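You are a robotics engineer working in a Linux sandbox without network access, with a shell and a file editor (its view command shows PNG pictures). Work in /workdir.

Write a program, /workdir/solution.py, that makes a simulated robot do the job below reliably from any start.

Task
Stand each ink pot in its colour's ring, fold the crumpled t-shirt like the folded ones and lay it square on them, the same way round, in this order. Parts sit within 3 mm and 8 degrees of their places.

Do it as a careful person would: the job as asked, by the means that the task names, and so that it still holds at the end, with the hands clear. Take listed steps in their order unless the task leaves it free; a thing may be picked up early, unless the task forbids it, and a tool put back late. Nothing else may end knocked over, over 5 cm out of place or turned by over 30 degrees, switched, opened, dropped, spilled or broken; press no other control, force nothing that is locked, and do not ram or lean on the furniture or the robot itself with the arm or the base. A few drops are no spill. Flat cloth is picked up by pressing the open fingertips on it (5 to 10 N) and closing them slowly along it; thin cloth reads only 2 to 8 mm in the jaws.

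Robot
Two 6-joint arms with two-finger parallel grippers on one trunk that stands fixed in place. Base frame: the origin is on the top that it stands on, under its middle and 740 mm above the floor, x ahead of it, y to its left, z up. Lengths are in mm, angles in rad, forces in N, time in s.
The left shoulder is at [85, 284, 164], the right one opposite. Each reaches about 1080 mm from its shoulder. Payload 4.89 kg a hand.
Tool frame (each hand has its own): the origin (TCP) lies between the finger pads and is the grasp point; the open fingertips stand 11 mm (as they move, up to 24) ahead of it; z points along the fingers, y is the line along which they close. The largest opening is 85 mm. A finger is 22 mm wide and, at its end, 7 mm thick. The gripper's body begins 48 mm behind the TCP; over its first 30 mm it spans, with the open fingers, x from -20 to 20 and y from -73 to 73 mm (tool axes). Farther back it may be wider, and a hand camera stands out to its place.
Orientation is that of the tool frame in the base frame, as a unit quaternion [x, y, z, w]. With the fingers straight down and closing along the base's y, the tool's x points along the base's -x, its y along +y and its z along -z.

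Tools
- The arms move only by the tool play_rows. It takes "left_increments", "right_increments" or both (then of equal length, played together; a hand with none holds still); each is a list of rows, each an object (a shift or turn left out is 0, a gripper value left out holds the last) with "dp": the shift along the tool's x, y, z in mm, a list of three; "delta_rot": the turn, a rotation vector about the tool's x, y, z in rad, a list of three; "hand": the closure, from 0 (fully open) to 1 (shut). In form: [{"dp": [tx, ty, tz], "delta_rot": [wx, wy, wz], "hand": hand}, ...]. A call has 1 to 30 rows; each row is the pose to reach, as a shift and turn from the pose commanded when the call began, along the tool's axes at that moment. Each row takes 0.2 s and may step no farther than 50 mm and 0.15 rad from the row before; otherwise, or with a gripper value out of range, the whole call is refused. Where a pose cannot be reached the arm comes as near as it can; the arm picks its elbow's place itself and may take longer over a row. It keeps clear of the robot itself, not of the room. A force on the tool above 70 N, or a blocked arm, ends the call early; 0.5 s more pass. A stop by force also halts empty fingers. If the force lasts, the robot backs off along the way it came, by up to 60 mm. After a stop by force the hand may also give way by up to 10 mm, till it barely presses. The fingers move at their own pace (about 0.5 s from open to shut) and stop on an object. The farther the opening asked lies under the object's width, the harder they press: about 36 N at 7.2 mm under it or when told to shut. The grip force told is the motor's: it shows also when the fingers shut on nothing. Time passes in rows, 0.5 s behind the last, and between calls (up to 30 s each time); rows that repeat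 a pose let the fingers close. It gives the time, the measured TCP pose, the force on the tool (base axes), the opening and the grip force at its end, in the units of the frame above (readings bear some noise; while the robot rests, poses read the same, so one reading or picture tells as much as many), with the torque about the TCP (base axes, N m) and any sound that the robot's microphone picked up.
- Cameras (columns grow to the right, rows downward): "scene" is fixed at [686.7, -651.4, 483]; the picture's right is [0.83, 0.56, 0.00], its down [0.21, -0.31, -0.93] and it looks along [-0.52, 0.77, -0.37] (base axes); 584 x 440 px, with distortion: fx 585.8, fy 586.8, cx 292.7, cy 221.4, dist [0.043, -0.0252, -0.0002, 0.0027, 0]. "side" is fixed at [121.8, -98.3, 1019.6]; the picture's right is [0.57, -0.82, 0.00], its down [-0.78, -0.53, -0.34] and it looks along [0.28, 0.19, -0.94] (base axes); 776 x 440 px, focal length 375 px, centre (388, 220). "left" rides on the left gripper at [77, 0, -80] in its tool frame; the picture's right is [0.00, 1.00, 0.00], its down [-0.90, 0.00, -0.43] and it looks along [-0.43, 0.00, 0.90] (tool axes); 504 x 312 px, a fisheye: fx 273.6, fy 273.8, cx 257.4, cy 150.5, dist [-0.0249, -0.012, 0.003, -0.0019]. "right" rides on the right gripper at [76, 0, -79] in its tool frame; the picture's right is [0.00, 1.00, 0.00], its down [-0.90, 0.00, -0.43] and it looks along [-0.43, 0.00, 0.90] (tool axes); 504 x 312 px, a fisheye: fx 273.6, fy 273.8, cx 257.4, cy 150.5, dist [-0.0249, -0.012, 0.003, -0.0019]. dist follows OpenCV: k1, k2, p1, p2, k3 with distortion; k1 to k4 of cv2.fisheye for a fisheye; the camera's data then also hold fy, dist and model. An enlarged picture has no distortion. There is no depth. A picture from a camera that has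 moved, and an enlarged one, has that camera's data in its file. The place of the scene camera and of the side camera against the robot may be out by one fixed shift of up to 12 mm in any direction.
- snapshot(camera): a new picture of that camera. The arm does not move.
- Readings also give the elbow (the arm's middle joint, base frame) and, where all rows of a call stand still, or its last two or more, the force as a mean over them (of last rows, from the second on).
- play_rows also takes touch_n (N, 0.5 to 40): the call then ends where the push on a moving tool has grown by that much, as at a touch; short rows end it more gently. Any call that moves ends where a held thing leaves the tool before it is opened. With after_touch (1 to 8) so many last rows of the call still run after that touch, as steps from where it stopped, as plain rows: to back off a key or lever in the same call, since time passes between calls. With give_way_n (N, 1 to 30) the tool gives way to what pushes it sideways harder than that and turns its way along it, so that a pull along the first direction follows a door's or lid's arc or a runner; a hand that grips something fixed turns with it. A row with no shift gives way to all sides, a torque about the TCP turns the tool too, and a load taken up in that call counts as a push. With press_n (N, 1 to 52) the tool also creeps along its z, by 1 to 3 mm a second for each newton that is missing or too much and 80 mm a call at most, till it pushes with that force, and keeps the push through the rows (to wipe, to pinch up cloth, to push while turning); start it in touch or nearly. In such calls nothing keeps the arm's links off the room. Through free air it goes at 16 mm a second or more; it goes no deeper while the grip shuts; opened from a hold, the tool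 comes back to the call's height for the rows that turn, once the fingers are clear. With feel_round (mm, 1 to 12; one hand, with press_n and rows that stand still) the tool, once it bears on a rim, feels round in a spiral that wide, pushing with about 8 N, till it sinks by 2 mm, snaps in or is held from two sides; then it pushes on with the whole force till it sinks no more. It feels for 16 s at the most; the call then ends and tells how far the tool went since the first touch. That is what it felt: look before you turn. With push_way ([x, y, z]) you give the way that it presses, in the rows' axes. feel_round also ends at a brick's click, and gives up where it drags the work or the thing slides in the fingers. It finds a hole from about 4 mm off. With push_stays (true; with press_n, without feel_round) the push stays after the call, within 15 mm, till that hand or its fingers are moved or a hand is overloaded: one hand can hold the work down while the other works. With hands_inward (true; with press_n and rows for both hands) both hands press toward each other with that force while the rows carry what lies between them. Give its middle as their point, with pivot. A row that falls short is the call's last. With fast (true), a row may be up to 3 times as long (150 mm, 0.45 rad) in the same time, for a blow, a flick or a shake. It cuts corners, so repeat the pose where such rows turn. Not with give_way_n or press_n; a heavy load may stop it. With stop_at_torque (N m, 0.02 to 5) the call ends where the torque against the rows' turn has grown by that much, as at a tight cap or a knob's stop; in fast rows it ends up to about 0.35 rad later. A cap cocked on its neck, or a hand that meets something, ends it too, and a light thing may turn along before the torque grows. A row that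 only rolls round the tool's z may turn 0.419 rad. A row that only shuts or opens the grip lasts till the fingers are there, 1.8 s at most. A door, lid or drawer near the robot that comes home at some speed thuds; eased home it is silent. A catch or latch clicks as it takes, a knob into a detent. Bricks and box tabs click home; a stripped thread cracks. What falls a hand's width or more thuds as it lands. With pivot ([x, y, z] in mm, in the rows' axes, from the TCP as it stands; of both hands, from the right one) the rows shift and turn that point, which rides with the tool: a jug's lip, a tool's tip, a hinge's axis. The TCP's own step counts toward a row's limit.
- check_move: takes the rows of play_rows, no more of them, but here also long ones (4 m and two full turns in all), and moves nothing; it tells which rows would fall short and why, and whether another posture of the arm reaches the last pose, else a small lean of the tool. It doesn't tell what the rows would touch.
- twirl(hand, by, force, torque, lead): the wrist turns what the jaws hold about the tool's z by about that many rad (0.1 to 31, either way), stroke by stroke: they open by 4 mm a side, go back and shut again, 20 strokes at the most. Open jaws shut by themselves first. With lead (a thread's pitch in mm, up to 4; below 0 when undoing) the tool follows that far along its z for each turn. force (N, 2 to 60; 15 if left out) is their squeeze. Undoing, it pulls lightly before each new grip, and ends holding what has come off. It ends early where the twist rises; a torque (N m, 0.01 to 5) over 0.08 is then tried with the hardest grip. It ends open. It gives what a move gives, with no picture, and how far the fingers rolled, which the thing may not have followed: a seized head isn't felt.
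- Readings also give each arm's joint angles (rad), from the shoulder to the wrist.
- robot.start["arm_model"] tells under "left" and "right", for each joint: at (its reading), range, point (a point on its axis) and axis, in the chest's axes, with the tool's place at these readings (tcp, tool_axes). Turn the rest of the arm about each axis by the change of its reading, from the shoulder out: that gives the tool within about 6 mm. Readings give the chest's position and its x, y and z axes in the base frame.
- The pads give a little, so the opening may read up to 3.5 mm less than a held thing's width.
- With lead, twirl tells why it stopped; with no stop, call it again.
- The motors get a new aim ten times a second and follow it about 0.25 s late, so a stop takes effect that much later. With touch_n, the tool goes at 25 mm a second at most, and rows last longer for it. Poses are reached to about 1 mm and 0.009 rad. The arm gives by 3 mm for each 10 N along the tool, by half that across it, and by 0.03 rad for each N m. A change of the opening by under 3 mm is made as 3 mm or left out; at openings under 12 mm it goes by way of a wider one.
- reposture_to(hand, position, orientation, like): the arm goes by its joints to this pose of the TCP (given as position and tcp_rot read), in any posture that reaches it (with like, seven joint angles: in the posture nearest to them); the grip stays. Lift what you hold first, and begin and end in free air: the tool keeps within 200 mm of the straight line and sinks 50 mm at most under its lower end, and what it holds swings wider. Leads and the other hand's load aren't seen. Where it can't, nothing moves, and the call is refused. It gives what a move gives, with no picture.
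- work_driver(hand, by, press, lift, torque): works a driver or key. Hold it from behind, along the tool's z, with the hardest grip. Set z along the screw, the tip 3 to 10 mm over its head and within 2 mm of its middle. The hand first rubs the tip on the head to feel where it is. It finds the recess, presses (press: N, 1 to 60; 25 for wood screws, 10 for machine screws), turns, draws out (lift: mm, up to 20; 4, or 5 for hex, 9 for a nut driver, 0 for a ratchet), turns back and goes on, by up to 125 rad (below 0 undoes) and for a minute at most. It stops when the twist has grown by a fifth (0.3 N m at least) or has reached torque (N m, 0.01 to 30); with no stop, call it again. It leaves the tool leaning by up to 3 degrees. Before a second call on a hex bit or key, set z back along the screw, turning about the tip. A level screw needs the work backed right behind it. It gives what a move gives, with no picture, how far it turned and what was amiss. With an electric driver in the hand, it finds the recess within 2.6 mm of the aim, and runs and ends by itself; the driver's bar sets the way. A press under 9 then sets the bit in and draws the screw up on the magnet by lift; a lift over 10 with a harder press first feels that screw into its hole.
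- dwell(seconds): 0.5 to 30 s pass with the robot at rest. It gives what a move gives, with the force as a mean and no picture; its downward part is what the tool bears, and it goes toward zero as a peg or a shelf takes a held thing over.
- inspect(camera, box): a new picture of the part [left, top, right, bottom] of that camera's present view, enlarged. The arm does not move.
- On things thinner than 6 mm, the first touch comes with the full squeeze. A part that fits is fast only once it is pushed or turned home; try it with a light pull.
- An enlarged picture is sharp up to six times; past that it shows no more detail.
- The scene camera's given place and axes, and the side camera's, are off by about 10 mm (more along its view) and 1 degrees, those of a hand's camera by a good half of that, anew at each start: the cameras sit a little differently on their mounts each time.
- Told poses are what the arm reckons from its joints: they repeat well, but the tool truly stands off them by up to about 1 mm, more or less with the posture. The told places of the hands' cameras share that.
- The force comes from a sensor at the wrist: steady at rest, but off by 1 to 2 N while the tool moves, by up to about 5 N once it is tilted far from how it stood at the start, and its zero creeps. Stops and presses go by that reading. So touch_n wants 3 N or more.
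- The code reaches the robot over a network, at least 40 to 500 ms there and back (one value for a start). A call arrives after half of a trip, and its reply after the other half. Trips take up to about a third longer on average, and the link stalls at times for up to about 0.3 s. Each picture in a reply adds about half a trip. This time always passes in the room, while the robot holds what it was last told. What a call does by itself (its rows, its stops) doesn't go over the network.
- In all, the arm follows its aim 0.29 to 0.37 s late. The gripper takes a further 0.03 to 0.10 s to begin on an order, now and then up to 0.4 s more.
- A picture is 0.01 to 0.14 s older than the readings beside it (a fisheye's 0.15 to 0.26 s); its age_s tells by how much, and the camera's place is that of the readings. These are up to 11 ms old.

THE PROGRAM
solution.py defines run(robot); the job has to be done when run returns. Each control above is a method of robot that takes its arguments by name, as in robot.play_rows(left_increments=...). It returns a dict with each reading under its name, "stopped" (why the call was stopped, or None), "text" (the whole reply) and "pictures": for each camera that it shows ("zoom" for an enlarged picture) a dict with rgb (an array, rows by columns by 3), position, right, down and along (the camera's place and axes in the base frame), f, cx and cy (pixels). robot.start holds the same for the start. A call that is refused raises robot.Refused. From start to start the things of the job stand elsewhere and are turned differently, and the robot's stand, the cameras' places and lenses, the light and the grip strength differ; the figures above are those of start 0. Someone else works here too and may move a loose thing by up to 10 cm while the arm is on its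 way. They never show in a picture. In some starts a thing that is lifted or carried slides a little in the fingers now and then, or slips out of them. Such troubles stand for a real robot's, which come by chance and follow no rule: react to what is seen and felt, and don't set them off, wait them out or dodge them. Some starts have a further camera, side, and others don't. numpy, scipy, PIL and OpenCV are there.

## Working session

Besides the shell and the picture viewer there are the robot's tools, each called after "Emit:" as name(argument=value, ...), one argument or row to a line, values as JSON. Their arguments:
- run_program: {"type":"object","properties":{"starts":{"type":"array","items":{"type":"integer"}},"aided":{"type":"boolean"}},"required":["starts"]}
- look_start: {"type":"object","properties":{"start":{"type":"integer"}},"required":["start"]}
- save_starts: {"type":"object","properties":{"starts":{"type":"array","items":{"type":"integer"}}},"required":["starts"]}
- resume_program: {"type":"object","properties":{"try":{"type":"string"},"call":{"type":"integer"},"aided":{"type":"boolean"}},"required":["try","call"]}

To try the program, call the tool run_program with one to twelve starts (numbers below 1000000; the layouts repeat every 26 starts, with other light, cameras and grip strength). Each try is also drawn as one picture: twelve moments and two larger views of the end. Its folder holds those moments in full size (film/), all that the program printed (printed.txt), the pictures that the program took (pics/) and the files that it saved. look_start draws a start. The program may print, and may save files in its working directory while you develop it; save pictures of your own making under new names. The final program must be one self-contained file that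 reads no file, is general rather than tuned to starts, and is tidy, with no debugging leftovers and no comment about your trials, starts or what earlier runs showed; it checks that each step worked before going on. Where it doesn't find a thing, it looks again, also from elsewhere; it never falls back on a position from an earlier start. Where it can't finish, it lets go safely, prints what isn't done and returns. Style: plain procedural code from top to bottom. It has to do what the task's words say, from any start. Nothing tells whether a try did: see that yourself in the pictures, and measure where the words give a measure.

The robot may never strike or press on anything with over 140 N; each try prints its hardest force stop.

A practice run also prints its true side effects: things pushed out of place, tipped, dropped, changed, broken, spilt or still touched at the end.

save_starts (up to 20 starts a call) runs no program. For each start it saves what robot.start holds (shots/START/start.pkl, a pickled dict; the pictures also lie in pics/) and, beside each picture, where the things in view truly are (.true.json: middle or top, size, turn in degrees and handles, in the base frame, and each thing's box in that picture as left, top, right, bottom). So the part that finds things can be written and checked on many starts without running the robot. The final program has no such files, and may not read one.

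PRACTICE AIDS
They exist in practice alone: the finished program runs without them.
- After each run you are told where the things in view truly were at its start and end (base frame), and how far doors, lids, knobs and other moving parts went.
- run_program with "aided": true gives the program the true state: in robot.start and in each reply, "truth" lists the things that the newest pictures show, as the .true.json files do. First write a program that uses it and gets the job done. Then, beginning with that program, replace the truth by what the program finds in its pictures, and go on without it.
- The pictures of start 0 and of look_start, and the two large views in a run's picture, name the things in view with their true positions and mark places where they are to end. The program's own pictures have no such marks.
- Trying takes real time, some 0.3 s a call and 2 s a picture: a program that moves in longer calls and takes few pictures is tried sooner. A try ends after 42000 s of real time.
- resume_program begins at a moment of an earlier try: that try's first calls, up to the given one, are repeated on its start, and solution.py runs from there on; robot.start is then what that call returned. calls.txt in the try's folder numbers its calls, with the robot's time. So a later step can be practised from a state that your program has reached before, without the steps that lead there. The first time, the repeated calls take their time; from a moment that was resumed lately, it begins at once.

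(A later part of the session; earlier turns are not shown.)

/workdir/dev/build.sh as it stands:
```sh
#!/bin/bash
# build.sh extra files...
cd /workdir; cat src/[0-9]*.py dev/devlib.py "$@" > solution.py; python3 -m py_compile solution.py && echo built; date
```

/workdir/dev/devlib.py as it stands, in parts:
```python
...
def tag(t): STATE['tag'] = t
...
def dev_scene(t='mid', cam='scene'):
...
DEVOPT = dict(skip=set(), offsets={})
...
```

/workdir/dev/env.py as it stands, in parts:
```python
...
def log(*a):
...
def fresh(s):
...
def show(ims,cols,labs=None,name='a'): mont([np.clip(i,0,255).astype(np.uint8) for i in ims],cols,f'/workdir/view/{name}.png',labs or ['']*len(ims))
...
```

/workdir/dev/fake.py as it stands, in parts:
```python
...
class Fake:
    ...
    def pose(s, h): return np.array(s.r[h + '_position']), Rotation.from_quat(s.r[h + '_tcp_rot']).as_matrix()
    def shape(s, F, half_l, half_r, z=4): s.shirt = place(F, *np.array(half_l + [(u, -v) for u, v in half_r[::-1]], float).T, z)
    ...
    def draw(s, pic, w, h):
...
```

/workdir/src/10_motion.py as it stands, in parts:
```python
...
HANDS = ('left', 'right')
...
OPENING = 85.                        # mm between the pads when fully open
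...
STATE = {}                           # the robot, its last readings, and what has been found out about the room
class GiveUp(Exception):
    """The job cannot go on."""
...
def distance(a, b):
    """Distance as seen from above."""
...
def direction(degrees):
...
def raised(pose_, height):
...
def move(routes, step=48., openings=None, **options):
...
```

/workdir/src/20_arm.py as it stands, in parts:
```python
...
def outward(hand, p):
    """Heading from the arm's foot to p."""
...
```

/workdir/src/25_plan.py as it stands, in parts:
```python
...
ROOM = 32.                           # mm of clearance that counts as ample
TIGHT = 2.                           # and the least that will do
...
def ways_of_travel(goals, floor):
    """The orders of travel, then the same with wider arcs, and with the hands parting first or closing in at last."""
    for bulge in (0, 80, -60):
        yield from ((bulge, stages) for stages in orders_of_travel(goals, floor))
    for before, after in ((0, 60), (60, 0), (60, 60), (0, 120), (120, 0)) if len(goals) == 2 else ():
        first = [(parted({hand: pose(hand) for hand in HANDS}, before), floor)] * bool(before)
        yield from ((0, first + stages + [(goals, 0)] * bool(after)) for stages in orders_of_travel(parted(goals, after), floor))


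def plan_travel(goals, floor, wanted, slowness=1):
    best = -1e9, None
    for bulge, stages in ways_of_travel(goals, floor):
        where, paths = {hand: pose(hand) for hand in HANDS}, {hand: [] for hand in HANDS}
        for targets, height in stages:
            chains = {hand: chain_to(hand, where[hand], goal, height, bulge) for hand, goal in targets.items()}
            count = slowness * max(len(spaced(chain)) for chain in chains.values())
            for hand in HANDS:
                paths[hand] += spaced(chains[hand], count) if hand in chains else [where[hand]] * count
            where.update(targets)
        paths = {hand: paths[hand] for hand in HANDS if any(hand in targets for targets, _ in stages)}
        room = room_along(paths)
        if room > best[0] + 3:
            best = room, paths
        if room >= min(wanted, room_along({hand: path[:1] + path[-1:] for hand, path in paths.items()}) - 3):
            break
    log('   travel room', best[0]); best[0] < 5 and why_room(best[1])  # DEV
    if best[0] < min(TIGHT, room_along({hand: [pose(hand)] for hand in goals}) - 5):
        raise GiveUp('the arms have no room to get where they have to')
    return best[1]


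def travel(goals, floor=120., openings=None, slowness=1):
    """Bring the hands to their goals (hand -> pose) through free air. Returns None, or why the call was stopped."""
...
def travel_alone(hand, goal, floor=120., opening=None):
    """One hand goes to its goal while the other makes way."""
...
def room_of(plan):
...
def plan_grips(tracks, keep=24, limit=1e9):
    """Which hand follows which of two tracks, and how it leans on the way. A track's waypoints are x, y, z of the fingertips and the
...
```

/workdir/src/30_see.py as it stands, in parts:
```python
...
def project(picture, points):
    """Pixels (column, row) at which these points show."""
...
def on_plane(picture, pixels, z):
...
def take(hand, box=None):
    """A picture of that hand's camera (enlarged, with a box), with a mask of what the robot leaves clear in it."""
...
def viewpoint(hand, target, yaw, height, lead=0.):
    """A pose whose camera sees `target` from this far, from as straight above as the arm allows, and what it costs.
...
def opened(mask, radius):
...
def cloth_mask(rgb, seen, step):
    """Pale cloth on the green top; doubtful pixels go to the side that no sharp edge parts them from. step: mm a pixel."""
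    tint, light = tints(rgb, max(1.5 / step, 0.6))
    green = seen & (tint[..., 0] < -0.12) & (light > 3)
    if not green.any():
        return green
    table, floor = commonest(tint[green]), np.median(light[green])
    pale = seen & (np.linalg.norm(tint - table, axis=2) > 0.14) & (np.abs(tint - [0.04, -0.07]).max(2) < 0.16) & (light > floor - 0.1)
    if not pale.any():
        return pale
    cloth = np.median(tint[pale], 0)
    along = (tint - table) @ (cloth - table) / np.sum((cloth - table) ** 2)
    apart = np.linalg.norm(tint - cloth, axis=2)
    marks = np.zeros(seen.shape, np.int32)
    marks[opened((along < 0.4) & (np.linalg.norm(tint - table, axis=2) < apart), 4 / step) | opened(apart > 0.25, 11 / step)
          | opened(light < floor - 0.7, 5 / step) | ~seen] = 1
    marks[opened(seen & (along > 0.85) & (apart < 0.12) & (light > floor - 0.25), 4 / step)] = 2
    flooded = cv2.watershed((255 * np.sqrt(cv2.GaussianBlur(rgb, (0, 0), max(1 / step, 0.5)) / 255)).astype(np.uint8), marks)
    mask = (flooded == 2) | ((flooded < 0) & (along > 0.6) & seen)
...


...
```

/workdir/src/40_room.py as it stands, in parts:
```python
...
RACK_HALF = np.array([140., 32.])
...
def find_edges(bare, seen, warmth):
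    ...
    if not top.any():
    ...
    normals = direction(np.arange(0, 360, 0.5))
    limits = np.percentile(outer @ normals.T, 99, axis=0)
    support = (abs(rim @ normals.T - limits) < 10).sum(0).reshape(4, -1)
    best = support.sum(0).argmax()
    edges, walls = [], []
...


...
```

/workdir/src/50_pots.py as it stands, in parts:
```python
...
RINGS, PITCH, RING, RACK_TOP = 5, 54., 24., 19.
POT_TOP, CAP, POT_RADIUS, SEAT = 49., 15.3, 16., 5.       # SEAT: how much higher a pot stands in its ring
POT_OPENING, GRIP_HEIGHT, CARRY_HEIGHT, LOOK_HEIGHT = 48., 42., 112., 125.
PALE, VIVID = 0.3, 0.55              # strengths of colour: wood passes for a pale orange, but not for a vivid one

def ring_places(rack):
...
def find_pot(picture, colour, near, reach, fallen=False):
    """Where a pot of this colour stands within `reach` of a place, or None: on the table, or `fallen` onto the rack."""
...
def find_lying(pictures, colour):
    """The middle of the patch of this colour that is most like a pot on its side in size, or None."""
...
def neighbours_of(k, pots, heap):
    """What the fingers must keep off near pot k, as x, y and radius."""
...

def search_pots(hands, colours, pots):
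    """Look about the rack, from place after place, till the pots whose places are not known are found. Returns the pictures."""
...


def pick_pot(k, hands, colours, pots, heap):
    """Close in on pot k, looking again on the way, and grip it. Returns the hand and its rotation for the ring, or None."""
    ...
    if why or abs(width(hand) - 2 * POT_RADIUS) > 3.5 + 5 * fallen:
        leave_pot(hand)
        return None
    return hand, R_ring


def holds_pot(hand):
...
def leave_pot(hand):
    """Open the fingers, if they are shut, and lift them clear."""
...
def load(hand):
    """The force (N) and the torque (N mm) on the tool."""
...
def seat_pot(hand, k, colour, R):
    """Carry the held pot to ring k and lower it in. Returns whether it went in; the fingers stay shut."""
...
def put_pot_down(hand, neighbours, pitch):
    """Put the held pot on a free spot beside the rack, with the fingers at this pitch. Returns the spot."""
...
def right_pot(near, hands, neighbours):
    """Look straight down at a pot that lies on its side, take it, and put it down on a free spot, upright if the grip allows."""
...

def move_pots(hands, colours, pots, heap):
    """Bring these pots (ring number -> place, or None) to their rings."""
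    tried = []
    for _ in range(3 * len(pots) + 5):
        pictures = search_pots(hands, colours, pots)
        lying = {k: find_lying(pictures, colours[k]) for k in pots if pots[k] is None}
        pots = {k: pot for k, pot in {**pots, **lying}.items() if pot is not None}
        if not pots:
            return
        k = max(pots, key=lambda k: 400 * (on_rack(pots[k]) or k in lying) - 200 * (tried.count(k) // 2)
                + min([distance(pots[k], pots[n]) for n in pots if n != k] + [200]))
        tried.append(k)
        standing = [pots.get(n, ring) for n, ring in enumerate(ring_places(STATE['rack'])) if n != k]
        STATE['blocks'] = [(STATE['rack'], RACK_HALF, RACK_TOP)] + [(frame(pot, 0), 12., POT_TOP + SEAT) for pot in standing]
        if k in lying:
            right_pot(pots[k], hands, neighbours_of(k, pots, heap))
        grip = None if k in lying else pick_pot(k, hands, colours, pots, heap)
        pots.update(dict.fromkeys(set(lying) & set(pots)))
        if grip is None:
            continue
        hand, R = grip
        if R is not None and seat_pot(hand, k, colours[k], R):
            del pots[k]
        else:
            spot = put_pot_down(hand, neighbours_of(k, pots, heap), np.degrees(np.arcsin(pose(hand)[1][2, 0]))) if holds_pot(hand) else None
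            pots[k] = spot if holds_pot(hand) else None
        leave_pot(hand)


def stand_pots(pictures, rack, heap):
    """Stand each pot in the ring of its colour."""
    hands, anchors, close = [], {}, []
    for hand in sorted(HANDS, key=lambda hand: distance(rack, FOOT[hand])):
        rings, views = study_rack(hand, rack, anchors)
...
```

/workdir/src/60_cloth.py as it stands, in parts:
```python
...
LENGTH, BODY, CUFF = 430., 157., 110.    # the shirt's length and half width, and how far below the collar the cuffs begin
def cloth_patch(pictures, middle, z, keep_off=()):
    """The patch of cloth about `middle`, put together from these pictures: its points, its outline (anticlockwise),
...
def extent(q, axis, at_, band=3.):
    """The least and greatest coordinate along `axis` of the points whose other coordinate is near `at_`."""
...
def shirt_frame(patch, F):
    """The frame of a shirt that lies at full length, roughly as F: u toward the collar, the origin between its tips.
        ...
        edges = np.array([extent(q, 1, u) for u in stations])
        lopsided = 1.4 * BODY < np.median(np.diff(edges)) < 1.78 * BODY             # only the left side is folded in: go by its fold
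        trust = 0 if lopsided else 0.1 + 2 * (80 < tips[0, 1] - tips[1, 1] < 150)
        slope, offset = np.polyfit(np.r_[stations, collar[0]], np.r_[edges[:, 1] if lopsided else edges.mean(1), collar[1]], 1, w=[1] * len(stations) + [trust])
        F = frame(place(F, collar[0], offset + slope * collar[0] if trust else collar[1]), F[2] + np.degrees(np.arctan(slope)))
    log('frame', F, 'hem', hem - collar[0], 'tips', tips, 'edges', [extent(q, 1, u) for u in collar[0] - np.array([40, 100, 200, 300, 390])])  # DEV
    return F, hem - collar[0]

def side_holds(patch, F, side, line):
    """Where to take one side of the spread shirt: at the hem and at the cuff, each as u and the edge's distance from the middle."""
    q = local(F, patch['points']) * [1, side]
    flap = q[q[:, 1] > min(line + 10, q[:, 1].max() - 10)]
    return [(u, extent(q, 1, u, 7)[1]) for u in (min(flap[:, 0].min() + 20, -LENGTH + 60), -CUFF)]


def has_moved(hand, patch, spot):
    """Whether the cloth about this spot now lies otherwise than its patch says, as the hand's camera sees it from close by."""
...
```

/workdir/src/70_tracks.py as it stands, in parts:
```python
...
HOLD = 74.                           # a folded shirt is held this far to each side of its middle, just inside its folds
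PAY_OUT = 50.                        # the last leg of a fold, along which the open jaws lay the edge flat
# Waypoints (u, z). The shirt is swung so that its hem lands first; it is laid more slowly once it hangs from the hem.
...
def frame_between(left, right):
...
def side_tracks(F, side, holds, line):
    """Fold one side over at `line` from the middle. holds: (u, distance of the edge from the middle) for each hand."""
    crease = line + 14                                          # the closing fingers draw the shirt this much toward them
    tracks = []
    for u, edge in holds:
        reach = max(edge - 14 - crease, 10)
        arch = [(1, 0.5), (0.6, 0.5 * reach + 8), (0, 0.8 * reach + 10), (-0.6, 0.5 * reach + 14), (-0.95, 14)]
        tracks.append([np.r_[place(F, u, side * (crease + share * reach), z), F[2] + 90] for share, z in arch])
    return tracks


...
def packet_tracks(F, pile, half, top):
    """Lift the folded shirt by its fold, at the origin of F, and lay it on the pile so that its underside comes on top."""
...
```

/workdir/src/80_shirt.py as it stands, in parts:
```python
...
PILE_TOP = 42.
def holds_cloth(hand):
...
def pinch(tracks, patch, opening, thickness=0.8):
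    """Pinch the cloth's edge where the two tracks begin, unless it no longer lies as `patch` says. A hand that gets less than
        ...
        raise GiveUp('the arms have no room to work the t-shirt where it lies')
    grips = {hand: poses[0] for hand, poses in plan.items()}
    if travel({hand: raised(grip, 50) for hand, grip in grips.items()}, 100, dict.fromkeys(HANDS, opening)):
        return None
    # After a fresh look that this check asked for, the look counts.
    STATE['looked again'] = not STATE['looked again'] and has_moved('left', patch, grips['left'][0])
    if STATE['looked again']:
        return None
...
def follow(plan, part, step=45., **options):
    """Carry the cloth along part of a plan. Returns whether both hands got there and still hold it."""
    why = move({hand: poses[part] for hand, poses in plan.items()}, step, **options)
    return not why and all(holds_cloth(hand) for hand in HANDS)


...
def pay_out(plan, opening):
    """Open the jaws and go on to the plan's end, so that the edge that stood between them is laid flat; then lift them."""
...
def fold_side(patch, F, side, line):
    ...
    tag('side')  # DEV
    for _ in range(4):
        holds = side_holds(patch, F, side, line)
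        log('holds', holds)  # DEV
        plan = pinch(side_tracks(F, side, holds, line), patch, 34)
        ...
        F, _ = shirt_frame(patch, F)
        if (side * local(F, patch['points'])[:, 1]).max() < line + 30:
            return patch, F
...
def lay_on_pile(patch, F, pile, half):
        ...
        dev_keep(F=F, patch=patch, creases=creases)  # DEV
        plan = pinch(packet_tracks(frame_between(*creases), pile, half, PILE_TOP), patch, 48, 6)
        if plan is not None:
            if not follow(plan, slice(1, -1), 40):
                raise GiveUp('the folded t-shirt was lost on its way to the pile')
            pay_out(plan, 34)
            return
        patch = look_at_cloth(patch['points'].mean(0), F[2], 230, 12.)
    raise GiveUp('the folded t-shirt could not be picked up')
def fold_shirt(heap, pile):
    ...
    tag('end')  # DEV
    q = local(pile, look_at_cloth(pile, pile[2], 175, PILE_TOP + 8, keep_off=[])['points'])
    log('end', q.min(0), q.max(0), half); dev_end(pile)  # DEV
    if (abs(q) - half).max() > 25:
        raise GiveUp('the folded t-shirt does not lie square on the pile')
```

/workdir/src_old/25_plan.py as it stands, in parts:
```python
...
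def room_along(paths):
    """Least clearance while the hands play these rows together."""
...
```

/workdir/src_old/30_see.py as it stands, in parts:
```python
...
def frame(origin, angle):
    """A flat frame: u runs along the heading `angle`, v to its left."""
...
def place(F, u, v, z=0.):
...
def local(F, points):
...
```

```bash
cd /workdir; python3 - <<'E'
import re
def sub(f, a, b):
    s = open(f).read(); assert s.count(a) == 1, (f, a, s.count(a)); open(f, 'w').write(s.replace(a, b))

# edges
sub('src/40_room.py', """    limits = np.percentile(outer @ normals.T, 99, axis=0)
    support = (abs(rim @ normals.T - limits) < 10).sum(0).reshape(4, -1)
""", """    limits = np.percentile(outer @ normals.T, 99, axis=0) - [[0], [12], [24], [36]]      # parts seen from afar may spill over an edge
    support = np.array([(abs(rim @ normals.T - limit) < 10).sum(0) for limit in limits])
    limits, support = limits[support.argmax(0), np.arange(len(normals))], support.max(0).reshape(4, -1)
""")

# blown-out cloth
sub('src/30_see.py', """    marks[opened(seen & (along > 0.85) & (apart < 0.12) & (light > floor - 0.25), 4 / step)] = 2
""", """    marks[opened(seen & ((along > 0.85) & (apart < 0.12) & (light > floor - 0.25) | (rgb.min(2) > 246)), 4 / step)] = 2     # sun turns it white
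""")

# frame
sub('src/60_cloth.py', """        lopsided = 1.4 * BODY < np.median(np.diff(edges)) < 1.78 * BODY             # only the left side is folded in: go by its fold
        trust = 0 if lopsided else 0.1 + 2 * (80 < tips[0, 1] - tips[1, 1] < 150)
        slope, offset = np.polyfit(np.r_[stations, collar[0]], np.r_[edges[:, 1] if lopsided else edges.mean(1), collar[1]], 1, w=[1] * len(stations) + [trust])
        F = frame(place(F, collar[0], offset + slope * collar[0] if trust else collar[1]), F[2] + np.degrees(np.arctan(slope)))
""", """        lopsided = 1.4 * BODY < np.median(np.diff(edges)) < 1.85 * BODY             # only the left side is folded in: go by the right
        middles = edges[:, 0] + BODY + 3 if lopsided else edges.mean(1)
        trust = 0.1 + 2 * (80 < tips[0, 1] - tips[1, 1] < 150)
        slope, offset = np.polyfit(np.r_[stations, collar[0]], np.r_[middles, collar[1]], 1, w=[1] * len(stations) + [trust])
        F = frame(place(F, collar[0], offset + slope * collar[0]), F[2] + np.degrees(np.arctan(slope)))
""")
sub('src/60_cloth.py', '''    """Where to take one side of the spread shirt: at the hem and at the cuff, each as u and the edge's distance from the middle."""
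    q = local(F, patch['points']) * [1, side]
    flap = q[q[:, 1] > min(line + 10, q[:, 1].max() - 10)]
    return [(u, extent(q, 1, u, 7)[1]) for u in (min(flap[:, 0].min() + 20, -LENGTH + 60), -CUFF)]
''', '''    """Where to take what lies beyond `line` on one side of the shirt, as u and the edge's distance from the middle: toward the hem and
    toward the cuff, or in one place if it is too short for both hands."""
    q = local(F, patch['points']) * [1, side]
    flap = q[q[:, 1] > min(line + 16, q[:, 1].max() - 10)]
    stations = [flap[:, 0].min() + 20, min(flap[:, 0].max() - 15, -CUFF)]
    holds = [(u, extent(q, 1, u, 7)[1]) for u in stations]
    if stations[1] - stations[0] > 170 and min(edge for _, edge in holds) > line + 12:
        return holds
    return [(flap[flap[:, 1] > flap[:, 1].max() - 8, 0].mean(), flap[:, 1].max() - 2)]
''')
sub('src/70_tracks.py', '''    """Fold one side over at `line` from the middle. holds: (u, distance of the edge from the middle) for each hand."""
    crease = line + 14                                          # the closing fingers draw the shirt this much toward them
    tracks = []
    for u, edge in holds:
        reach = max(edge - 14 - crease, 10)
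        arch = [(1, 0.5), (0.6, 0.5 * reach + 8), (0, 0.8 * reach + 10), (-0.6, 0.5 * reach + 14), (-0.95, 14)]
        tracks.append([np.r_[place(F, u, side * (crease + share * reach), z), F[2] + 90] for share, z in arch])
    return tracks
''', '''    """Fold one side over at `line` from the middle. holds: (u, distance of the edge from the middle) for each hand that takes part."""
    tracks = []
    for u, edge in holds:
        reach = max(edge - line - 28, 26)                       # the closing fingers draw the shirt toward them
        arch = [(1, 0.5), (0.6, 0.5 * reach + 8), (0, 0.8 * reach + 10), (-0.6, 0.5 * reach + 14), (-0.95, 14)]
        tracks.append([np.r_[place(F, u, side * (edge - 14 - (1 - share) * reach), z), F[2] + 90] for share, z in arch])
    if len(holds) == 1:
        tracks.append([np.r_[place(F, u - 280 * np.sign(u + LENGTH / 2), side * line, IDLE_HEIGHT), F[2] + 90]] * len(arch))
    return tracks
''')
sub('src/70_tracks.py', '''PAY_OUT = 50. ''', '''IDLE_HEIGHT = 130.                   # a hand whose track begins this high takes no part
PAY_OUT = 50. ''')
sub('src/80_shirt.py', '''    grips = {hand: poses[0] for hand, poses in plan.items()}
    if travel({hand: raised(grip, 50) for hand, grip in grips.items()}, 100, dict.fromkeys(HANDS, opening)):
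        return None
    # After a fresh look that this check asked for, the look counts.
    STATE['looked again'] = not STATE['looked again'] and has_moved('left', patch, grips['left'][0])
''', '''    grips = {hand: poses[0] for hand, poses in plan.items() if poses[0][0][2] < IDLE_HEIGHT}
    if travel({hand: raised(poses[0], 50 * (hand in grips)) for hand, poses in plan.items()}, 100, dict.fromkeys(HANDS, opening)):
        return None
    plan, watcher = {hand: plan[hand] for hand in grips}, min(grips)
    # After a fresh look that this check asked for, the look counts.
    STATE['looked again'] = not STATE['looked again'] and has_moved(watcher, patch, grips[watcher][0])
''')
sub('src/80_shirt.py', '''Returns whether both hands got there and still hold it."""
    why = move({hand: poses[part] for hand, poses in plan.items()}, step, **options)
    return not why and all(holds_cloth(hand) for hand in HANDS)
''', '''Returns whether the hands got there and still hold it."""
    why = move({hand: poses[part] for hand, poses in plan.items()}, step, **options)
    return not why and all(holds_cloth(hand) for hand in plan)
''')
sub('src/80_shirt.py', '''    for _ in range(4):
        holds = side_holds(patch, F, side, line)
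''', '''    for allowed in (24, 26, 30, 40):
        holds = side_holds(patch, F, side, line)
''')
sub('src/80_shirt.py', "[:, 1]).max() < line + 30:", "[:, 1]).max() < line + allowed:")
sub('src/80_shirt.py', '''        plan = pinch(packet_tracks(frame_between(*creases), pile, half, PILE_TOP), patch, 48, 6)
        if plan is not None:
            if not follow(plan, slice(1, -1), 40):
                raise GiveUp('the folded t-shirt was lost on its way to the pile')
            pay_out(plan, 34)
            return
''', '''        tracks = packet_tracks(frame_between(*creases), pile, half, PILE_TOP)
        plan = pinch(tracks, patch, 48, 6)
        if plan is not None:
            lowering = max(n for n, waypoint in enumerate(tracks[0]) if waypoint[2] > np.max(tracks, 1)[0, 2] - 1) + 1
            if follow(plan, slice(1, lowering), 30):
                STATE['reading'] = STATE['robot'].dwell(seconds=2.5)           # it must hang still before it touches the pile
                STATE['ncall'] += 1; dev_scene('over')  # DEV
                if follow(plan, slice(lowering, -1), 30):
                    return pay_out(plan, 34)
            raise GiveUp('the folded t-shirt was lost on its way to the pile')
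''')
sub('src/80_shirt.py', "175, PILE_TOP + 8, keep_off", "175, PILE_TOP + 14, keep_off")
sub('src/80_shirt.py', "(abs(q) - half).max() > 25:", "(abs(q) - half).max() > 29:")

# pots
s = open('src/50_pots.py').read()
a, b = s.index('def search_pots'), s.index('def pick_pot')
s = s[:a] + '''def search_pots(hands, colours, wanted, tried):
    """Look about the rack for these pots, from place after place. Returns the likeliest sighting of each: ring number -> (posture, place).
    A sighting counts for less each time that it has been tried in vain."""
    tag('search')  # DEV
    sightings, pictures = {k: [] for k in wanted}, []

    def note(k, posture, spot):
        if spot is not None:
            sightings[k].append((posture + 3 * sum((n, how) == (k, posture) and distance(there, spot) < 30 for n, how, there in tried), posture, spot))

    for u, v in ((0, 0), (0, 170), (0, -170), (-170, 100), (170, 100), (-170, -100), (170, -100)):
        if not wanted:
            break
        target = place(STATE['rack'], u, v)
        cost, view, hand = min(((*viewpoint(hand, target, outward(hand, target), 400, 12), hand) for hand in hands), key=lambda o: o[0])
        if cost < 90:
            travel_alone(hand, view, opening=OPENING)
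            pictures.append(take(hand))
            for k in wanted:
                note(k, STANDING, find_pot(pictures[-1], colours[k], target, 350))
            wanted = [k for k in wanted if all(doubt for doubt, _, _ in sightings[k])]
    for k in wanted:
        note(k, LYING, find_lying(pictures, colours[k]))
        for picture in pictures[:3]:
            note(k, ON_RACK, find_pot(picture, colours[k], STATE['rack'], 170, True))
    return {k: min(found, key=lambda sighting: sighting[0])[1:] for k, found in sightings.items() if found}


''' + s[b:]
a, b = s.index('def move_pots'), s.index('def stand_pots')
s = s[:a] + '''def move_pots(hands, colours, pots, heap):
    """Bring these pots (ring number -> place, or None) to their rings."""
    tried, postures = [], dict.fromkeys(pots, STANDING)
    for _ in range(3 * len(pots) + 5):
        for k, sighting in search_pots(hands, colours, [k for k in pots if pots[k] is None], tried).items():
            postures[k], pots[k] = sighting
        pots = {k: pot for k, pot in pots.items() if pot is not None}
        if not pots:
            return
        # Fallen pots come first, then those with most room about them.
        k = max(pots, key=lambda k: 400 * (postures[k] != STANDING) - 200 * (sum(n == k for n, _, _ in tried) // 2)
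                + min([distance(pots[k], pots[n]) for n in pots if n != k] + [200]))
        tried.append((k, postures[k], pots[k]))
        log('TRY', k, postures[k], pots[k])  # DEV
        standing = [pots.get(n, ring) for n, ring in enumerate(ring_places(STATE['rack'])) if n != k]
        STATE['blocks'] = [(STATE['rack'], RACK_HALF, RACK_TOP)] + [(frame(pot, 0), 12., POT_TOP + SEAT) for pot in standing]
        if postures[k] == LYING:
            right_pot(pots[k], hands, neighbours_of(k, pots, heap))
            pots[k] = None
            continue
        grip = pick_pot(k, hands, colours, pots, heap)
        if grip is None:
            continue
        hand, R = grip
        if R is not None and seat_pot(hand, k, colours[k], R):
            del pots[k]
        else:
            spot = put_pot_down(hand, neighbours_of(k, pots, heap), np.degrees(np.arcsin(pose(hand)[1][2, 0]))) if holds_pot(hand) else None
            postures[k], pots[k] = STANDING, spot if holds_pot(hand) else None
        leave_pot(hand)


''' + s[b:]
open('src/50_pots.py', 'w').write(s)
sub('src/50_pots.py', """        leave_pot(hand)
        return None
    return hand, R_ring""", """        leave_pot(hand)
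        pots[k] = None
        return None
    return hand, R_ring""")
sub('src/50_pots.py', """PALE, VIVID = 0.3, 0.55 """, """STANDING, LYING, ON_RACK = range(3)  # how a pot may be found, the likeliest first
PALE, VIVID = 0.3, 0.55 """)
E
export OMP_NUM_THREADS=1; python3 /tmp/t1.py | cut -c1-80
cat > /tmp/t2.py <<'E'
import os; os.environ['QUIET']='1'
exec(open('/workdir/dev/env.py').read())
# white patches in all stored cloth pictures
n=0
for f in sorted(glob.glob('/workdir/runs/03[2-7]_start*/my/*_o.jpg')):
    im=cv2.imread(f[:-6]+'.png'); w=opened(im.min(2)>246,3); n+=1
    if w.mean()>0.003: print(f[14:],round(100*w.mean(),1),end='; ')
print(n)
E
python3 /tmp/t2.py
```

```text
2 [(134, 380), (-45, 429)] pct [373.4 373.4 376.2 376.2] [  2   2   2   2   1   
3 [(46, 1083), (136, 367), (-44, 431)] pct [373.4 373.4 376.2 376.2] [  2   2   
4 [(46, 1083), (136, 367), (-44, 430)] pct [373.4 376.2 396.  396. ] [  2   2   
5 [(46, 1079), (136, 371), (-44, 430)] pct [379.  381.8 396.  396. ] [  3   2   
6 [(46, 1080), (136, 371), (-44, 430)] pct [379.  381.8 396.  396. ] [  3   2   
7 [(46, 1080), (136, 371), (-44, 431)] pct [379.  381.8 396.  396. ] [  3   2   
8 [(46, 1080), (136, 374), (-44, 431)] pct [381.8 381.8 396.  396. ] [ 3  2  2  
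9 [(46, 1080), (136, 374), (-44, 431)] pct [381.8 381.8 396.  396. ] [ 3  2  2  
032_start34/my/040_swung_o.jpg 0.5; 032_start34/my/043_flat_o.jpg 2.3; 032_start34/my/046_side_o.jpg 1.0; 033_start34/my/045_side_o.jpg 0.7; 034_start34/my/045_side_o.jpg 5.7; 037_start101/my/030_swung_o.jpg 1.6; 037_start101/my/032_flat_o.jpg 1.3; 037_start101/my/034_side_o.jpg 0.7; 037_start111/my/035_swung_o.jpg 3.0; 037_start111/my/037_flat_o.jpg 4.2; 037_start111/my/039_side_o.jpg 4.3; 037_start111/my/041_side_o.jpg 4.8; 037_start111/my/043_side_o.jpg 4.8; 037_start111/my/045_side_o.jpg 2.6; 037_start111/my/047_side_o.jpg 4.2; 037_start117/my/032_flat_o.jpg 1.1; 037_start117/my/034_side_o.jpg 0.8; 037_start117/my/036_side_o.jpg 0.6; 128
```

```bash
cd /workdir; export OMP_NUM_THREADS=1; cat > /tmp/t3.py <<'E'
import os; os.environ['QUIET']='1'
exec(open('/workdir/dev/env.py').read())
ims=[];labs=[]
for n in ['032_start34/my/043_flat','034_start34/my/045_side','037_start101/my/030_swung','037_start111/my/035_swung','037_start111/my/037_flat','037_start111/my/039_side','037_start111/my/041_side','037_start117/my/034_side']:
    p=pickle.load(open('/workdir/runs/'+n+'.pkl','rb'))[0]; s=int(n.split('start')[1].split('/')[0]); T=fresh(s); U=direction(T[2])
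    STATE['edges']=[(U,U@place(T,570,0)[:2])]+STATE['walls'][1:]
    h,w=p['rgb'].shape[:2]; mid=on_plane(p,np.array([w/2,h/2]),4.)
    patch=cloth_patch([p],mid,4.,[(frame(place(T,362,615),T[2]),np.array([110,92])),(frame(place(T,377,-175),T[2]),RACK_HALF)])
    im=p['rgb'].copy()
    for x,y in project(p,np.c_[patch['outline'],np.full(len(patch['outline']),4.)]): cv2.circle(im,(int(round(x)),int(round(y))),1,(255,0,255))
    ims.append(cv2.resize(im,(300,300))); labs.append(n[9:12]+n[-9:]+' %d'%(patch['area']/100))
    if 'side' in n and s in (111,117):
        F=frame((398.9,373.3),76.7) if s==111 else frame((387.8,373.3),77.2); F,hem=shirt_frame(patch,F); q=local(F,patch['points'])
        print(n,F,hem,[extent(q,1,u).round().tolist() for u in (-40,-100,-200,-300,-390)],side_holds(patch,F,-1,89.))
show(ims,4,labs)
E
python3 /tmp/t3.py
```

```text
037_start111/my/039_side [396.7 369.9  76.4] -443.44000571384504 [[-146.0, 81.0], [-188.0, 85.0], [-164.0, 92.0], [-160.0, 100.0], [-159.0, 103.0]] [(np.float64(-415.46686177587975), np.float64(158.93950442035884)), (-110.0, np.float64(188.06840465991613))]
037_start111/my/041_side [402.5 366.1  76.8] -442.0132438181139 [[-93.0, 77.0], [-90.0, 82.0], [-78.0, 90.0], [-86.0, 98.0], [-130.0, 101.0]] [(np.float64(-385.4761414674302), np.float64(128.36857309178453))]
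037_start117/my/034_side [383.9 371.1  77. ] -434.8203815105604 [[-157.0, 78.0], [-189.0, 78.0], [-165.0, 84.0], [-162.0, 87.0], [-154.0, 99.0]] [(np.float64(-411.0084750992313), np.float64(158.470707611278)), (-110.0, np.float64(190.53437575146742))]
```

View /workdir/view/a.png

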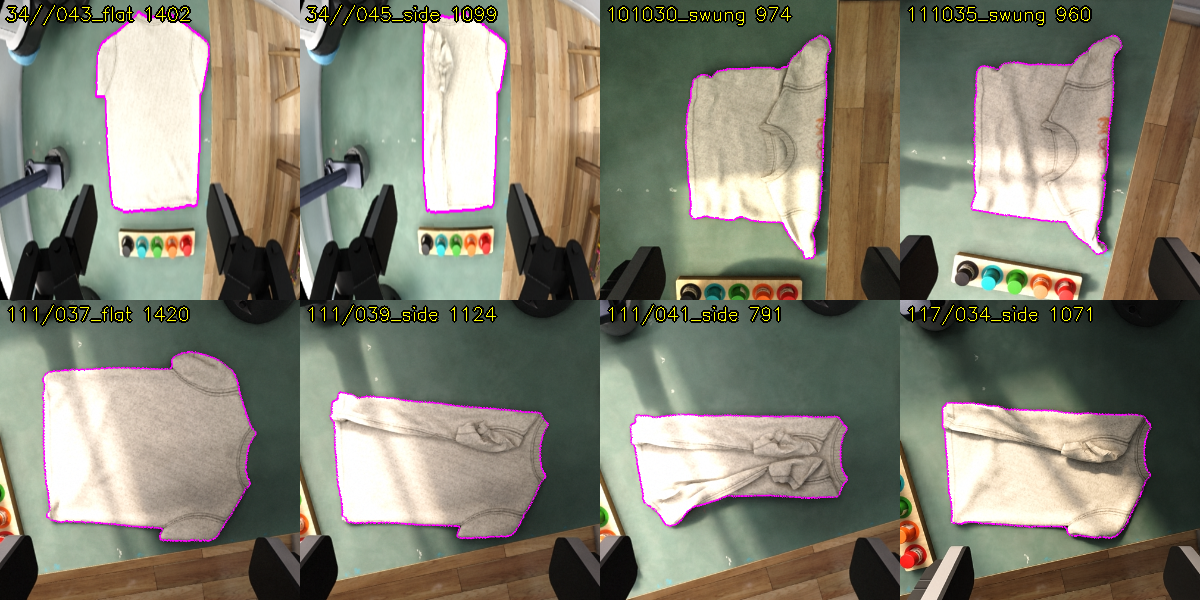

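```bash
cd /workdir; export OMP_NUM_THREADS=1; for d in runs/03[3-7]_start*; do grep -B3 -A8 "^pile" $d/log.txt | grep "^frame" | tail -1 | python3 -c "
import sys
for l in sys.stdin:
    e=eval(l[l.index('edges')+6:]); print('$d'[5:],[round(b-a) for a,b in e])"; done
cat > /tmp/t4.py <<'E'
exec(open('/workdir/dev/env.py').read())
fresh(100)
K,S=pickle.load(open(sorted(glob.glob('/workdir/runs/037_start100/keep*.pkl'))[-1],'rb')); STATE.update(S)
p,r,_=pickle.load(open('/workdir/runs/037_start100/my/033_flat.pkl','rb')); STATE['reading']=r
print(STATE['walls'],K['flat'],K['swung'])
F=frame((433.4,262.6),27.9)
cost,plan=plan_grips(side_tracks(F,1,[(-403.2,149.3),(-110,189.9)],89.))
goals={h:raised(v[0],50) for h,v in plan.items()}
for fl in (100,60):
  try: plan_travel(goals,fl,ROOM)
  except GiveUp as e: print(e)
E
python3 /tmp/t4.py
```

```text
035_start58 [180, 181, 180, 183, 181]
035_start61 [179, 178, 179, 188, 180]
037_start101 [170, 176, 179, 180, 180]
037_start102 [188, 188, 183, 182, 165]
037_start104 [179, 180, 180, 185, 189]
037_start109 [179, 185, 189, 201, 197]
037_start117 [168, 164, 159, 155, 153]
[(array([-1.,  0.]), 235.0), (array([0., 1.]), np.float64(828.0))] [250. 170.  30.] [310. 125.   0.]
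   travel room -1.1
      why left 46 {'wall0': [-1, 35, [155.0, 101.0, 144.0]]}
the arms have no room to get where they have to
   travel room 4.8
      why left 45 {'wall0': [4, 35, [145.0, 102.0, 125.0]]}
```

```bash
cd /workdir; export OMP_NUM_THREADS=1; sed -i 's/for bulge in (0, 80, -60):/for bulge in (0, 80, -60, 160, -120):/' src/25_plan.py; time python3 /tmp/t4.py; cat dev/fake.py | head -60
```

```text
[(array([-1.,  0.]), 235.0), (array([0., 1.]), np.float64(828.0))] [250. 170.  30.] [310. 125.   0.]
   travel room -1.1
      why left 46 {'wall0': [-1, 35, [155.0, 101.0, 144.0]]}
the arms have no room to get where they have to
   travel room 4.8
      why left 45 {'wall0': [4, 35, [145.0, 102.0, 125.0]]}
"""Kinematic stand-in for the robot with drawn pictures: checks row limits and reports low clearances."""
import pickle, json, sys, os, numpy as np, cv2, time
from scipy.spatial.transform import Rotation
COL = dict(black=(45, 45, 45), teal=(25, 150, 160), green=(70, 160, 50), orange=(235, 130, 50), red=(200, 30, 25))
class Refused(Exception): pass
class Fake:
    Refused = Refused
    def __init__(s, n, M):
        s.M = M; s.start = pickle.load(open(f'/workdir/shots/{n%26}/start.pkl', 'rb')); T = {}; globals().update({k: M[k] for k in 'place frame local direction heading project rays at'.split()})
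        for c in s.start['pictures']:
            for t in json.load(open(f'/workdir/shots/{n%26}/pics/000_{c}.true.json'))['things']: T[t['name']] = t
        s.start['truth'] = list(T.values()); s.r = {k: v for k, v in s.start.items() if k != 'pictures'}; s.T = M['table_frame'](n); s.r['stopped'] = None; s.r['text'] = ''
        s.pots = {c: at(T[c + ' ink pot']['centre'] if c + ' ink pot' in T else place(s.T, 250 + 50 * k, -60), 0) for k, c in enumerate(COL)}; s.held = {}; s.stage = 0; s.cloth = set()
        t = T.get('crumpled cream t-shirt'); oc = t and np.array(t['own_corners'])
        s.shirt = place(frame(t['centre'], heading(oc[3] - oc[2])) if t else frame(place(s.T, 307, 216), s.T[2] - 65), *np.load('/workdir/dev/heap.npy').T, 8)
    def pose(s, h): return np.array(s.r[h + '_position']), Rotation.from_quat(s.r[h + '_tcp_rot']).as_matrix()
    def shape(s, F, half_l, half_r, z=4): s.shirt = place(F, *np.array(half_l + [(u, -v) for u, v in half_r[::-1]], float).T, z)
    def release(s):
        tips = [s.pose(h)[0] + 24 * s.pose(h)[1][:, 2] for h in ('left', 'right')]; s.stage += 1; K = s.M['STATE']['kept']
        full = [(-430, 0), (-430, 150), (-170, 157), (-130, 198), (-70, 190), (-12, 90), (0, 57), (-12, 0)]; strip = [(-430, 0), (-430, 91), (-12, 91), (0, 57), (-12, 0)]; pk = [(-219, 0), (-219, 91)] + strip[2:]
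        F = frame(place(K['flat'], 215, 0), K['flat'][2])
        if s.stage == 1: s.shape(K['swung'], *[[(-140, 0), (-140, 150), (60, 160), (100, 215), (135, 210), (135, 0)]] * 2)
        if s.stage in (2, 3, 4, 5): s.shape(F, *[(full, full), (strip, full), (strip, strip), (pk, pk)][s.stage - 2])
        if s.stage == 6: s.shape(frame(place(K['pile'], 110, 0), K['pile'][2]), pk, pk, 52)
    def play_rows(s, left_increments=None, right_increments=None, **o):
        M = s.M; r = s.r = dict(s.r); lim = 3 if o.get('fast') else 1; P = {}; r['stopped'] = None; had = len(s.cloth)
        for h, rows in (('left', left_increments), ('right', right_increments)):
            if not rows: continue
            p0, R0 = s.pose(h); P[h] = [(p0, R0)]
            assert len(rows) <= 30
            for w in rows:
                p, R = p0 + R0 @ w['dp'], R0 @ Rotation.from_rotvec(w['delta_rot']).as_matrix()
                assert np.linalg.norm(p - P[h][-1][0]) <= 50*lim and M['angle_between'](R, P[h][-1][1]) <= .15*lim, 'step'
                if h in s.held and p[2] < 47 and o.get('touch_n'): p[2] = 47; r['stopped'] = 'touch'
                P[h].append((p, R))
                if h in s.held: s.pots[s.held[h]] = p - [0, 0, 42]
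                if 'hand' in w:
                    r[h+'_width'] = 85*(1-w['hand']); near = [c for c, q in s.pots.items() if np.linalg.norm(q + [0, 0, 42] - p) < 8]
                    if w['hand'] < 1: s.held.pop(h, 0); s.cloth.discard(h)
                    elif near: s.held[h] = near[0]; r[h+'_width'] = 31.6
                    else: s.cloth.add(h); r[h+'_width'] = 8. if s.stage == 5 else 2.8
            r[h+'_position'] = p.tolist(); r[h+'_tcp_rot'] = Rotation.from_matrix(R).as_quat().tolist()
        if had and not s.cloth: s.release()
        n = max(map(len, P.values())); keep = M['STATE']['walls']; M['true_room'](); room = M['room_along']({h: P[h][1:] for h in P}); M['STATE']['walls'] = keep
        if room < 8: print('   LOW', M['START'], 'call', M['STATE'].get('ncall', 0)+1, round(room), M['STATE'].get('tag'))
        r['time_s'] = round(r['time_s'] + .2*(n-1) + .7, 1)
        return r
    def draw(s, pic, w, h):
        told = pic
        if os.environ.get('MOUNT') and s.hand == 'left': pic = s.M['mounted'](dict(pic, tool=s.pose('left'), told=[np.array(pic[k]) for k in ('position', 'right', 'down', 'along')]), np.array(eval(os.environ['MOUNT']), float))
        k = 2; big = dict(pic, f=pic['f'] * k, fy=pic.get('fy', pic['f']) * k, cx=pic['cx'] * k + .5, cy=pic['cy'] * k + .5); e = pic['position']
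        d = rays(big, np.dstack(np.meshgrid(np.arange(w * k), np.arange(h * k)))); q = local(s.T, e + d * (-e[2] / np.minimum(d[..., 2:], -1e-3)))
        im = np.zeros((h * k, w * k, 3), np.uint8); im[:] = (105, 130, 115); im[q[..., 0] > 570] = (170, 125, 85); im[(q[..., 0] < -235) | (q[..., 1] > 825)] = (175, 175, 180)
        def fill(P, c, hull=False):
            if ((P - e) @ pic['along']).min() < 5: return
            P = np.vstack([np.linspace(a, b, 6) for a, b in zip(P, np.roll(P, -1, 0))]); px = np.round(project(big, P) * 16).astype(np.int32)
            cv2.fillPoly(im, [cv2.convexHull(px) if hull else px], c, shift=4)
        circle = lambda p, r, z: place(frame(p, 0), *(r * direction(np.arange(0, 360, 10))).T, z)
        fill(place(s.T, [237, 517, 517, 237], [-207, -207, -143, -143], 19), (235, 210, 165))
        for n, c in enumerate(COL.values()): fill(circle(place(s.T, 269 + 54 * n, -175), 23.7, 19), c); fill(circle(place(s.T, 269 + 54 * n, -175), 17.5, 19), (150, 110, 70))
real	0m4.799s
user	0m4.667s
sys	0m0.066s
```

```bash
cd /workdir; export OMP_NUM_THREADS=1; python3 - <<'E'
def sub(f, a, b):
    s = open(f).read(); assert s.count(a) == 1, (f, a, s.count(a)); open(f, 'w').write(s.replace(a, b))
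sub('src/25_plan.py', "(0, 80, -60, 160, -120)", "(0, 80, -60)")
sub('src/25_plan.py', "if best[0] < min(TIGHT, room_along({hand: [pose(hand)] for hand in goals}) - 5):", "if best[0] < min(TIGHT, room_along({hand: [pose(hand)] for hand in goals})) - 5:")
sub('dev/fake.py', "    def draw(s, pic, w, h):", "    def dwell(s, seconds): return s.r\n    def draw(s, pic, w, h):")
E
cat > dev/b38.py <<'E'
DEVOPT['end'] = True
E
sed -n '60,100p' dev/fake.py | cut -c1-220; dev/build.sh dev/b38.py; time python3 dev/fake.py 0 2>&1 | tail -8
cat > /tmp/t5.py <<'E'
exec(open('/workdir/dev/env.py').read())
for s in (111,107,101):
  fresh(s)
  K,S=pickle.load(open(sorted(glob.glob(f'/workdir/runs/037_start{s}/keep*.pkl'))[0],'rb')); STATE.update(S)
  F=frame(place(K['flat'],215,0),K['flat'][2])
  for side in (1,-1):
    for u in (-400,-230,-200,-90):
      cost,plan=plan_grips(side_tracks(F,side,[(u,128)],89.))
      print(s,side,u,round(cost),plan and (round(room_of(plan)),[h for h in plan if plan[h][0][0][2]<IDLE_HEIGHT]),end=' | ')
    print()
E
python3 /tmp/t5.py
```

```text
        fill(place(s.T, [237, 517, 517, 237], [-207, -207, -143, -143], 19), (235, 210, 165))
        for n, c in enumerate(COL.values()): fill(circle(place(s.T, 269 + 54 * n, -175), 23.7, 19), c); fill(circle(place(s.T, 269 + 54 * n, -175), 17.5, 19), (150, 110, 70))
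        fill(place(frame(place(s.T, 362, 615), s.T[2] + 181), [-110, -110, 98, 110, 98, 110, 98], [-91, 91, 91, 57, 0, -57, -91], 40), (215, 208, 195)); fill(circle(place(s.T, 402, 615), 10, 42), (200, 60, 60))
        fill(s.shirt, (218, 211, 198))
        for c, p in sorted(s.pots.items(), key=lambda t: -np.linalg.norm(t[1] - e)):
            fill(np.vstack([circle(p, 16, 19 if 4 < p[2] < 19 else p[2]), circle(p, 15.3, p[2] + 49)]), tuple(int(.8 * v) for v in COL[c]), True); fill(circle(p, 15.3, p[2] + 49), COL[c])
        return dict(told, rgb=cv2.resize(im, (w, h), interpolation=cv2.INTER_AREA))
    def camera(s, h):
        s.hand = h; p, R = s.pose(h); a = np.radians(25.5)
        return dict(s.start['pictures'][h], position=p + R @ [77, 0, -80], right=R[:, 1], down=R @ [-np.cos(a), 0, -np.sin(a)], along=R @ [-np.sin(a), 0, np.cos(a)])
    def snapshot(s, camera): return {'pictures': {camera: s.draw(s.camera(camera), 504, 312) if camera in ('left', 'right') else s.start['pictures']['scene']}}
    def inspect(s, camera, box):
        c = s.camera(camera); assert 0 <= box[0] < box[2] <= 504 and 0 <= box[1] < box[3] <= 312
        a = rays(c, np.array([box[0] + box[2], box[1] + box[3]]) / 2); dn = np.cross(a, c['right']); dn /= np.linalg.norm(dn)
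        return {'pictures': {'zoom': s.draw(dict(position=c['position'], along=a, down=dn, right=np.cross(dn, a), cx=252, cy=252, f=252 / np.tan((box[2] - box[0]) / 2 / c['f'])), 504, 504)}}
if __name__ == '__main__':
    for n in map(int, sys.argv[1:]):
        d = f'/tmp/fake_start{n}'; os.system(f'rm -rf {d}; mkdir -p {d}'); os.chdir(d); t0 = time.time()
        M = {}; exec(compile(open('/workdir/solution.py').read(), 'solution.py', 'exec'), M); f = Fake(n, M)
        M['run'](f); print(n, 'time', f.r['time_s'], 'stage', f.stage, 'cpu', round(time.time() - t0), flush=True)
built
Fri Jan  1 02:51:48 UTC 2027
Done: the ink pots stand in their rings, and the t-shirt lies folded on the pile.
0 time 284.4 stage 6 cpu 59
111 1 -400 79 (37, ['right']) | 111 1 -230 23 (29, ['right']) | 111 1 -200 33 (28, ['left']) | 111 1 -90 269 (21, ['left']) | 
111 -1 -400 0 (64, ['right']) | 111 -1 -230 0 (46, ['right']) | 111 -1 -200 0 (72, ['left']) | 111 -1 -90 0 (66, ['left']) | 
107 1 -400 0 (72, ['left']) | 107 1 -230 0 (69, ['left']) | 107 1 -200 0 (57, ['right']) | 107 1 -90 0 (72, ['right']) | 
107 -1 -400 287 (39, ['left']) | 107 -1 -230 67 (37, ['left']) | 107 -1 -200 107 (32, ['right']) | 107 -1 -90 38 (38, ['right']) | 
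101 1 -400 32 (38, ['right']) | 101 1 -230 129 (32, ['right']) | 101 1 -200 32 (38, ['left']) | 101 1 -90 68 (36, ['left']) | 
101 -1 -400 0 (72, ['right']) | 101 -1 -230 0 (43, ['right']) | 101 -1 -200 0 (72, ['left']) | 101 -1 -90 0 (70, ['left']) | 
real	0m59.833s
user	0m58.398s
sys	0m0.765s
```

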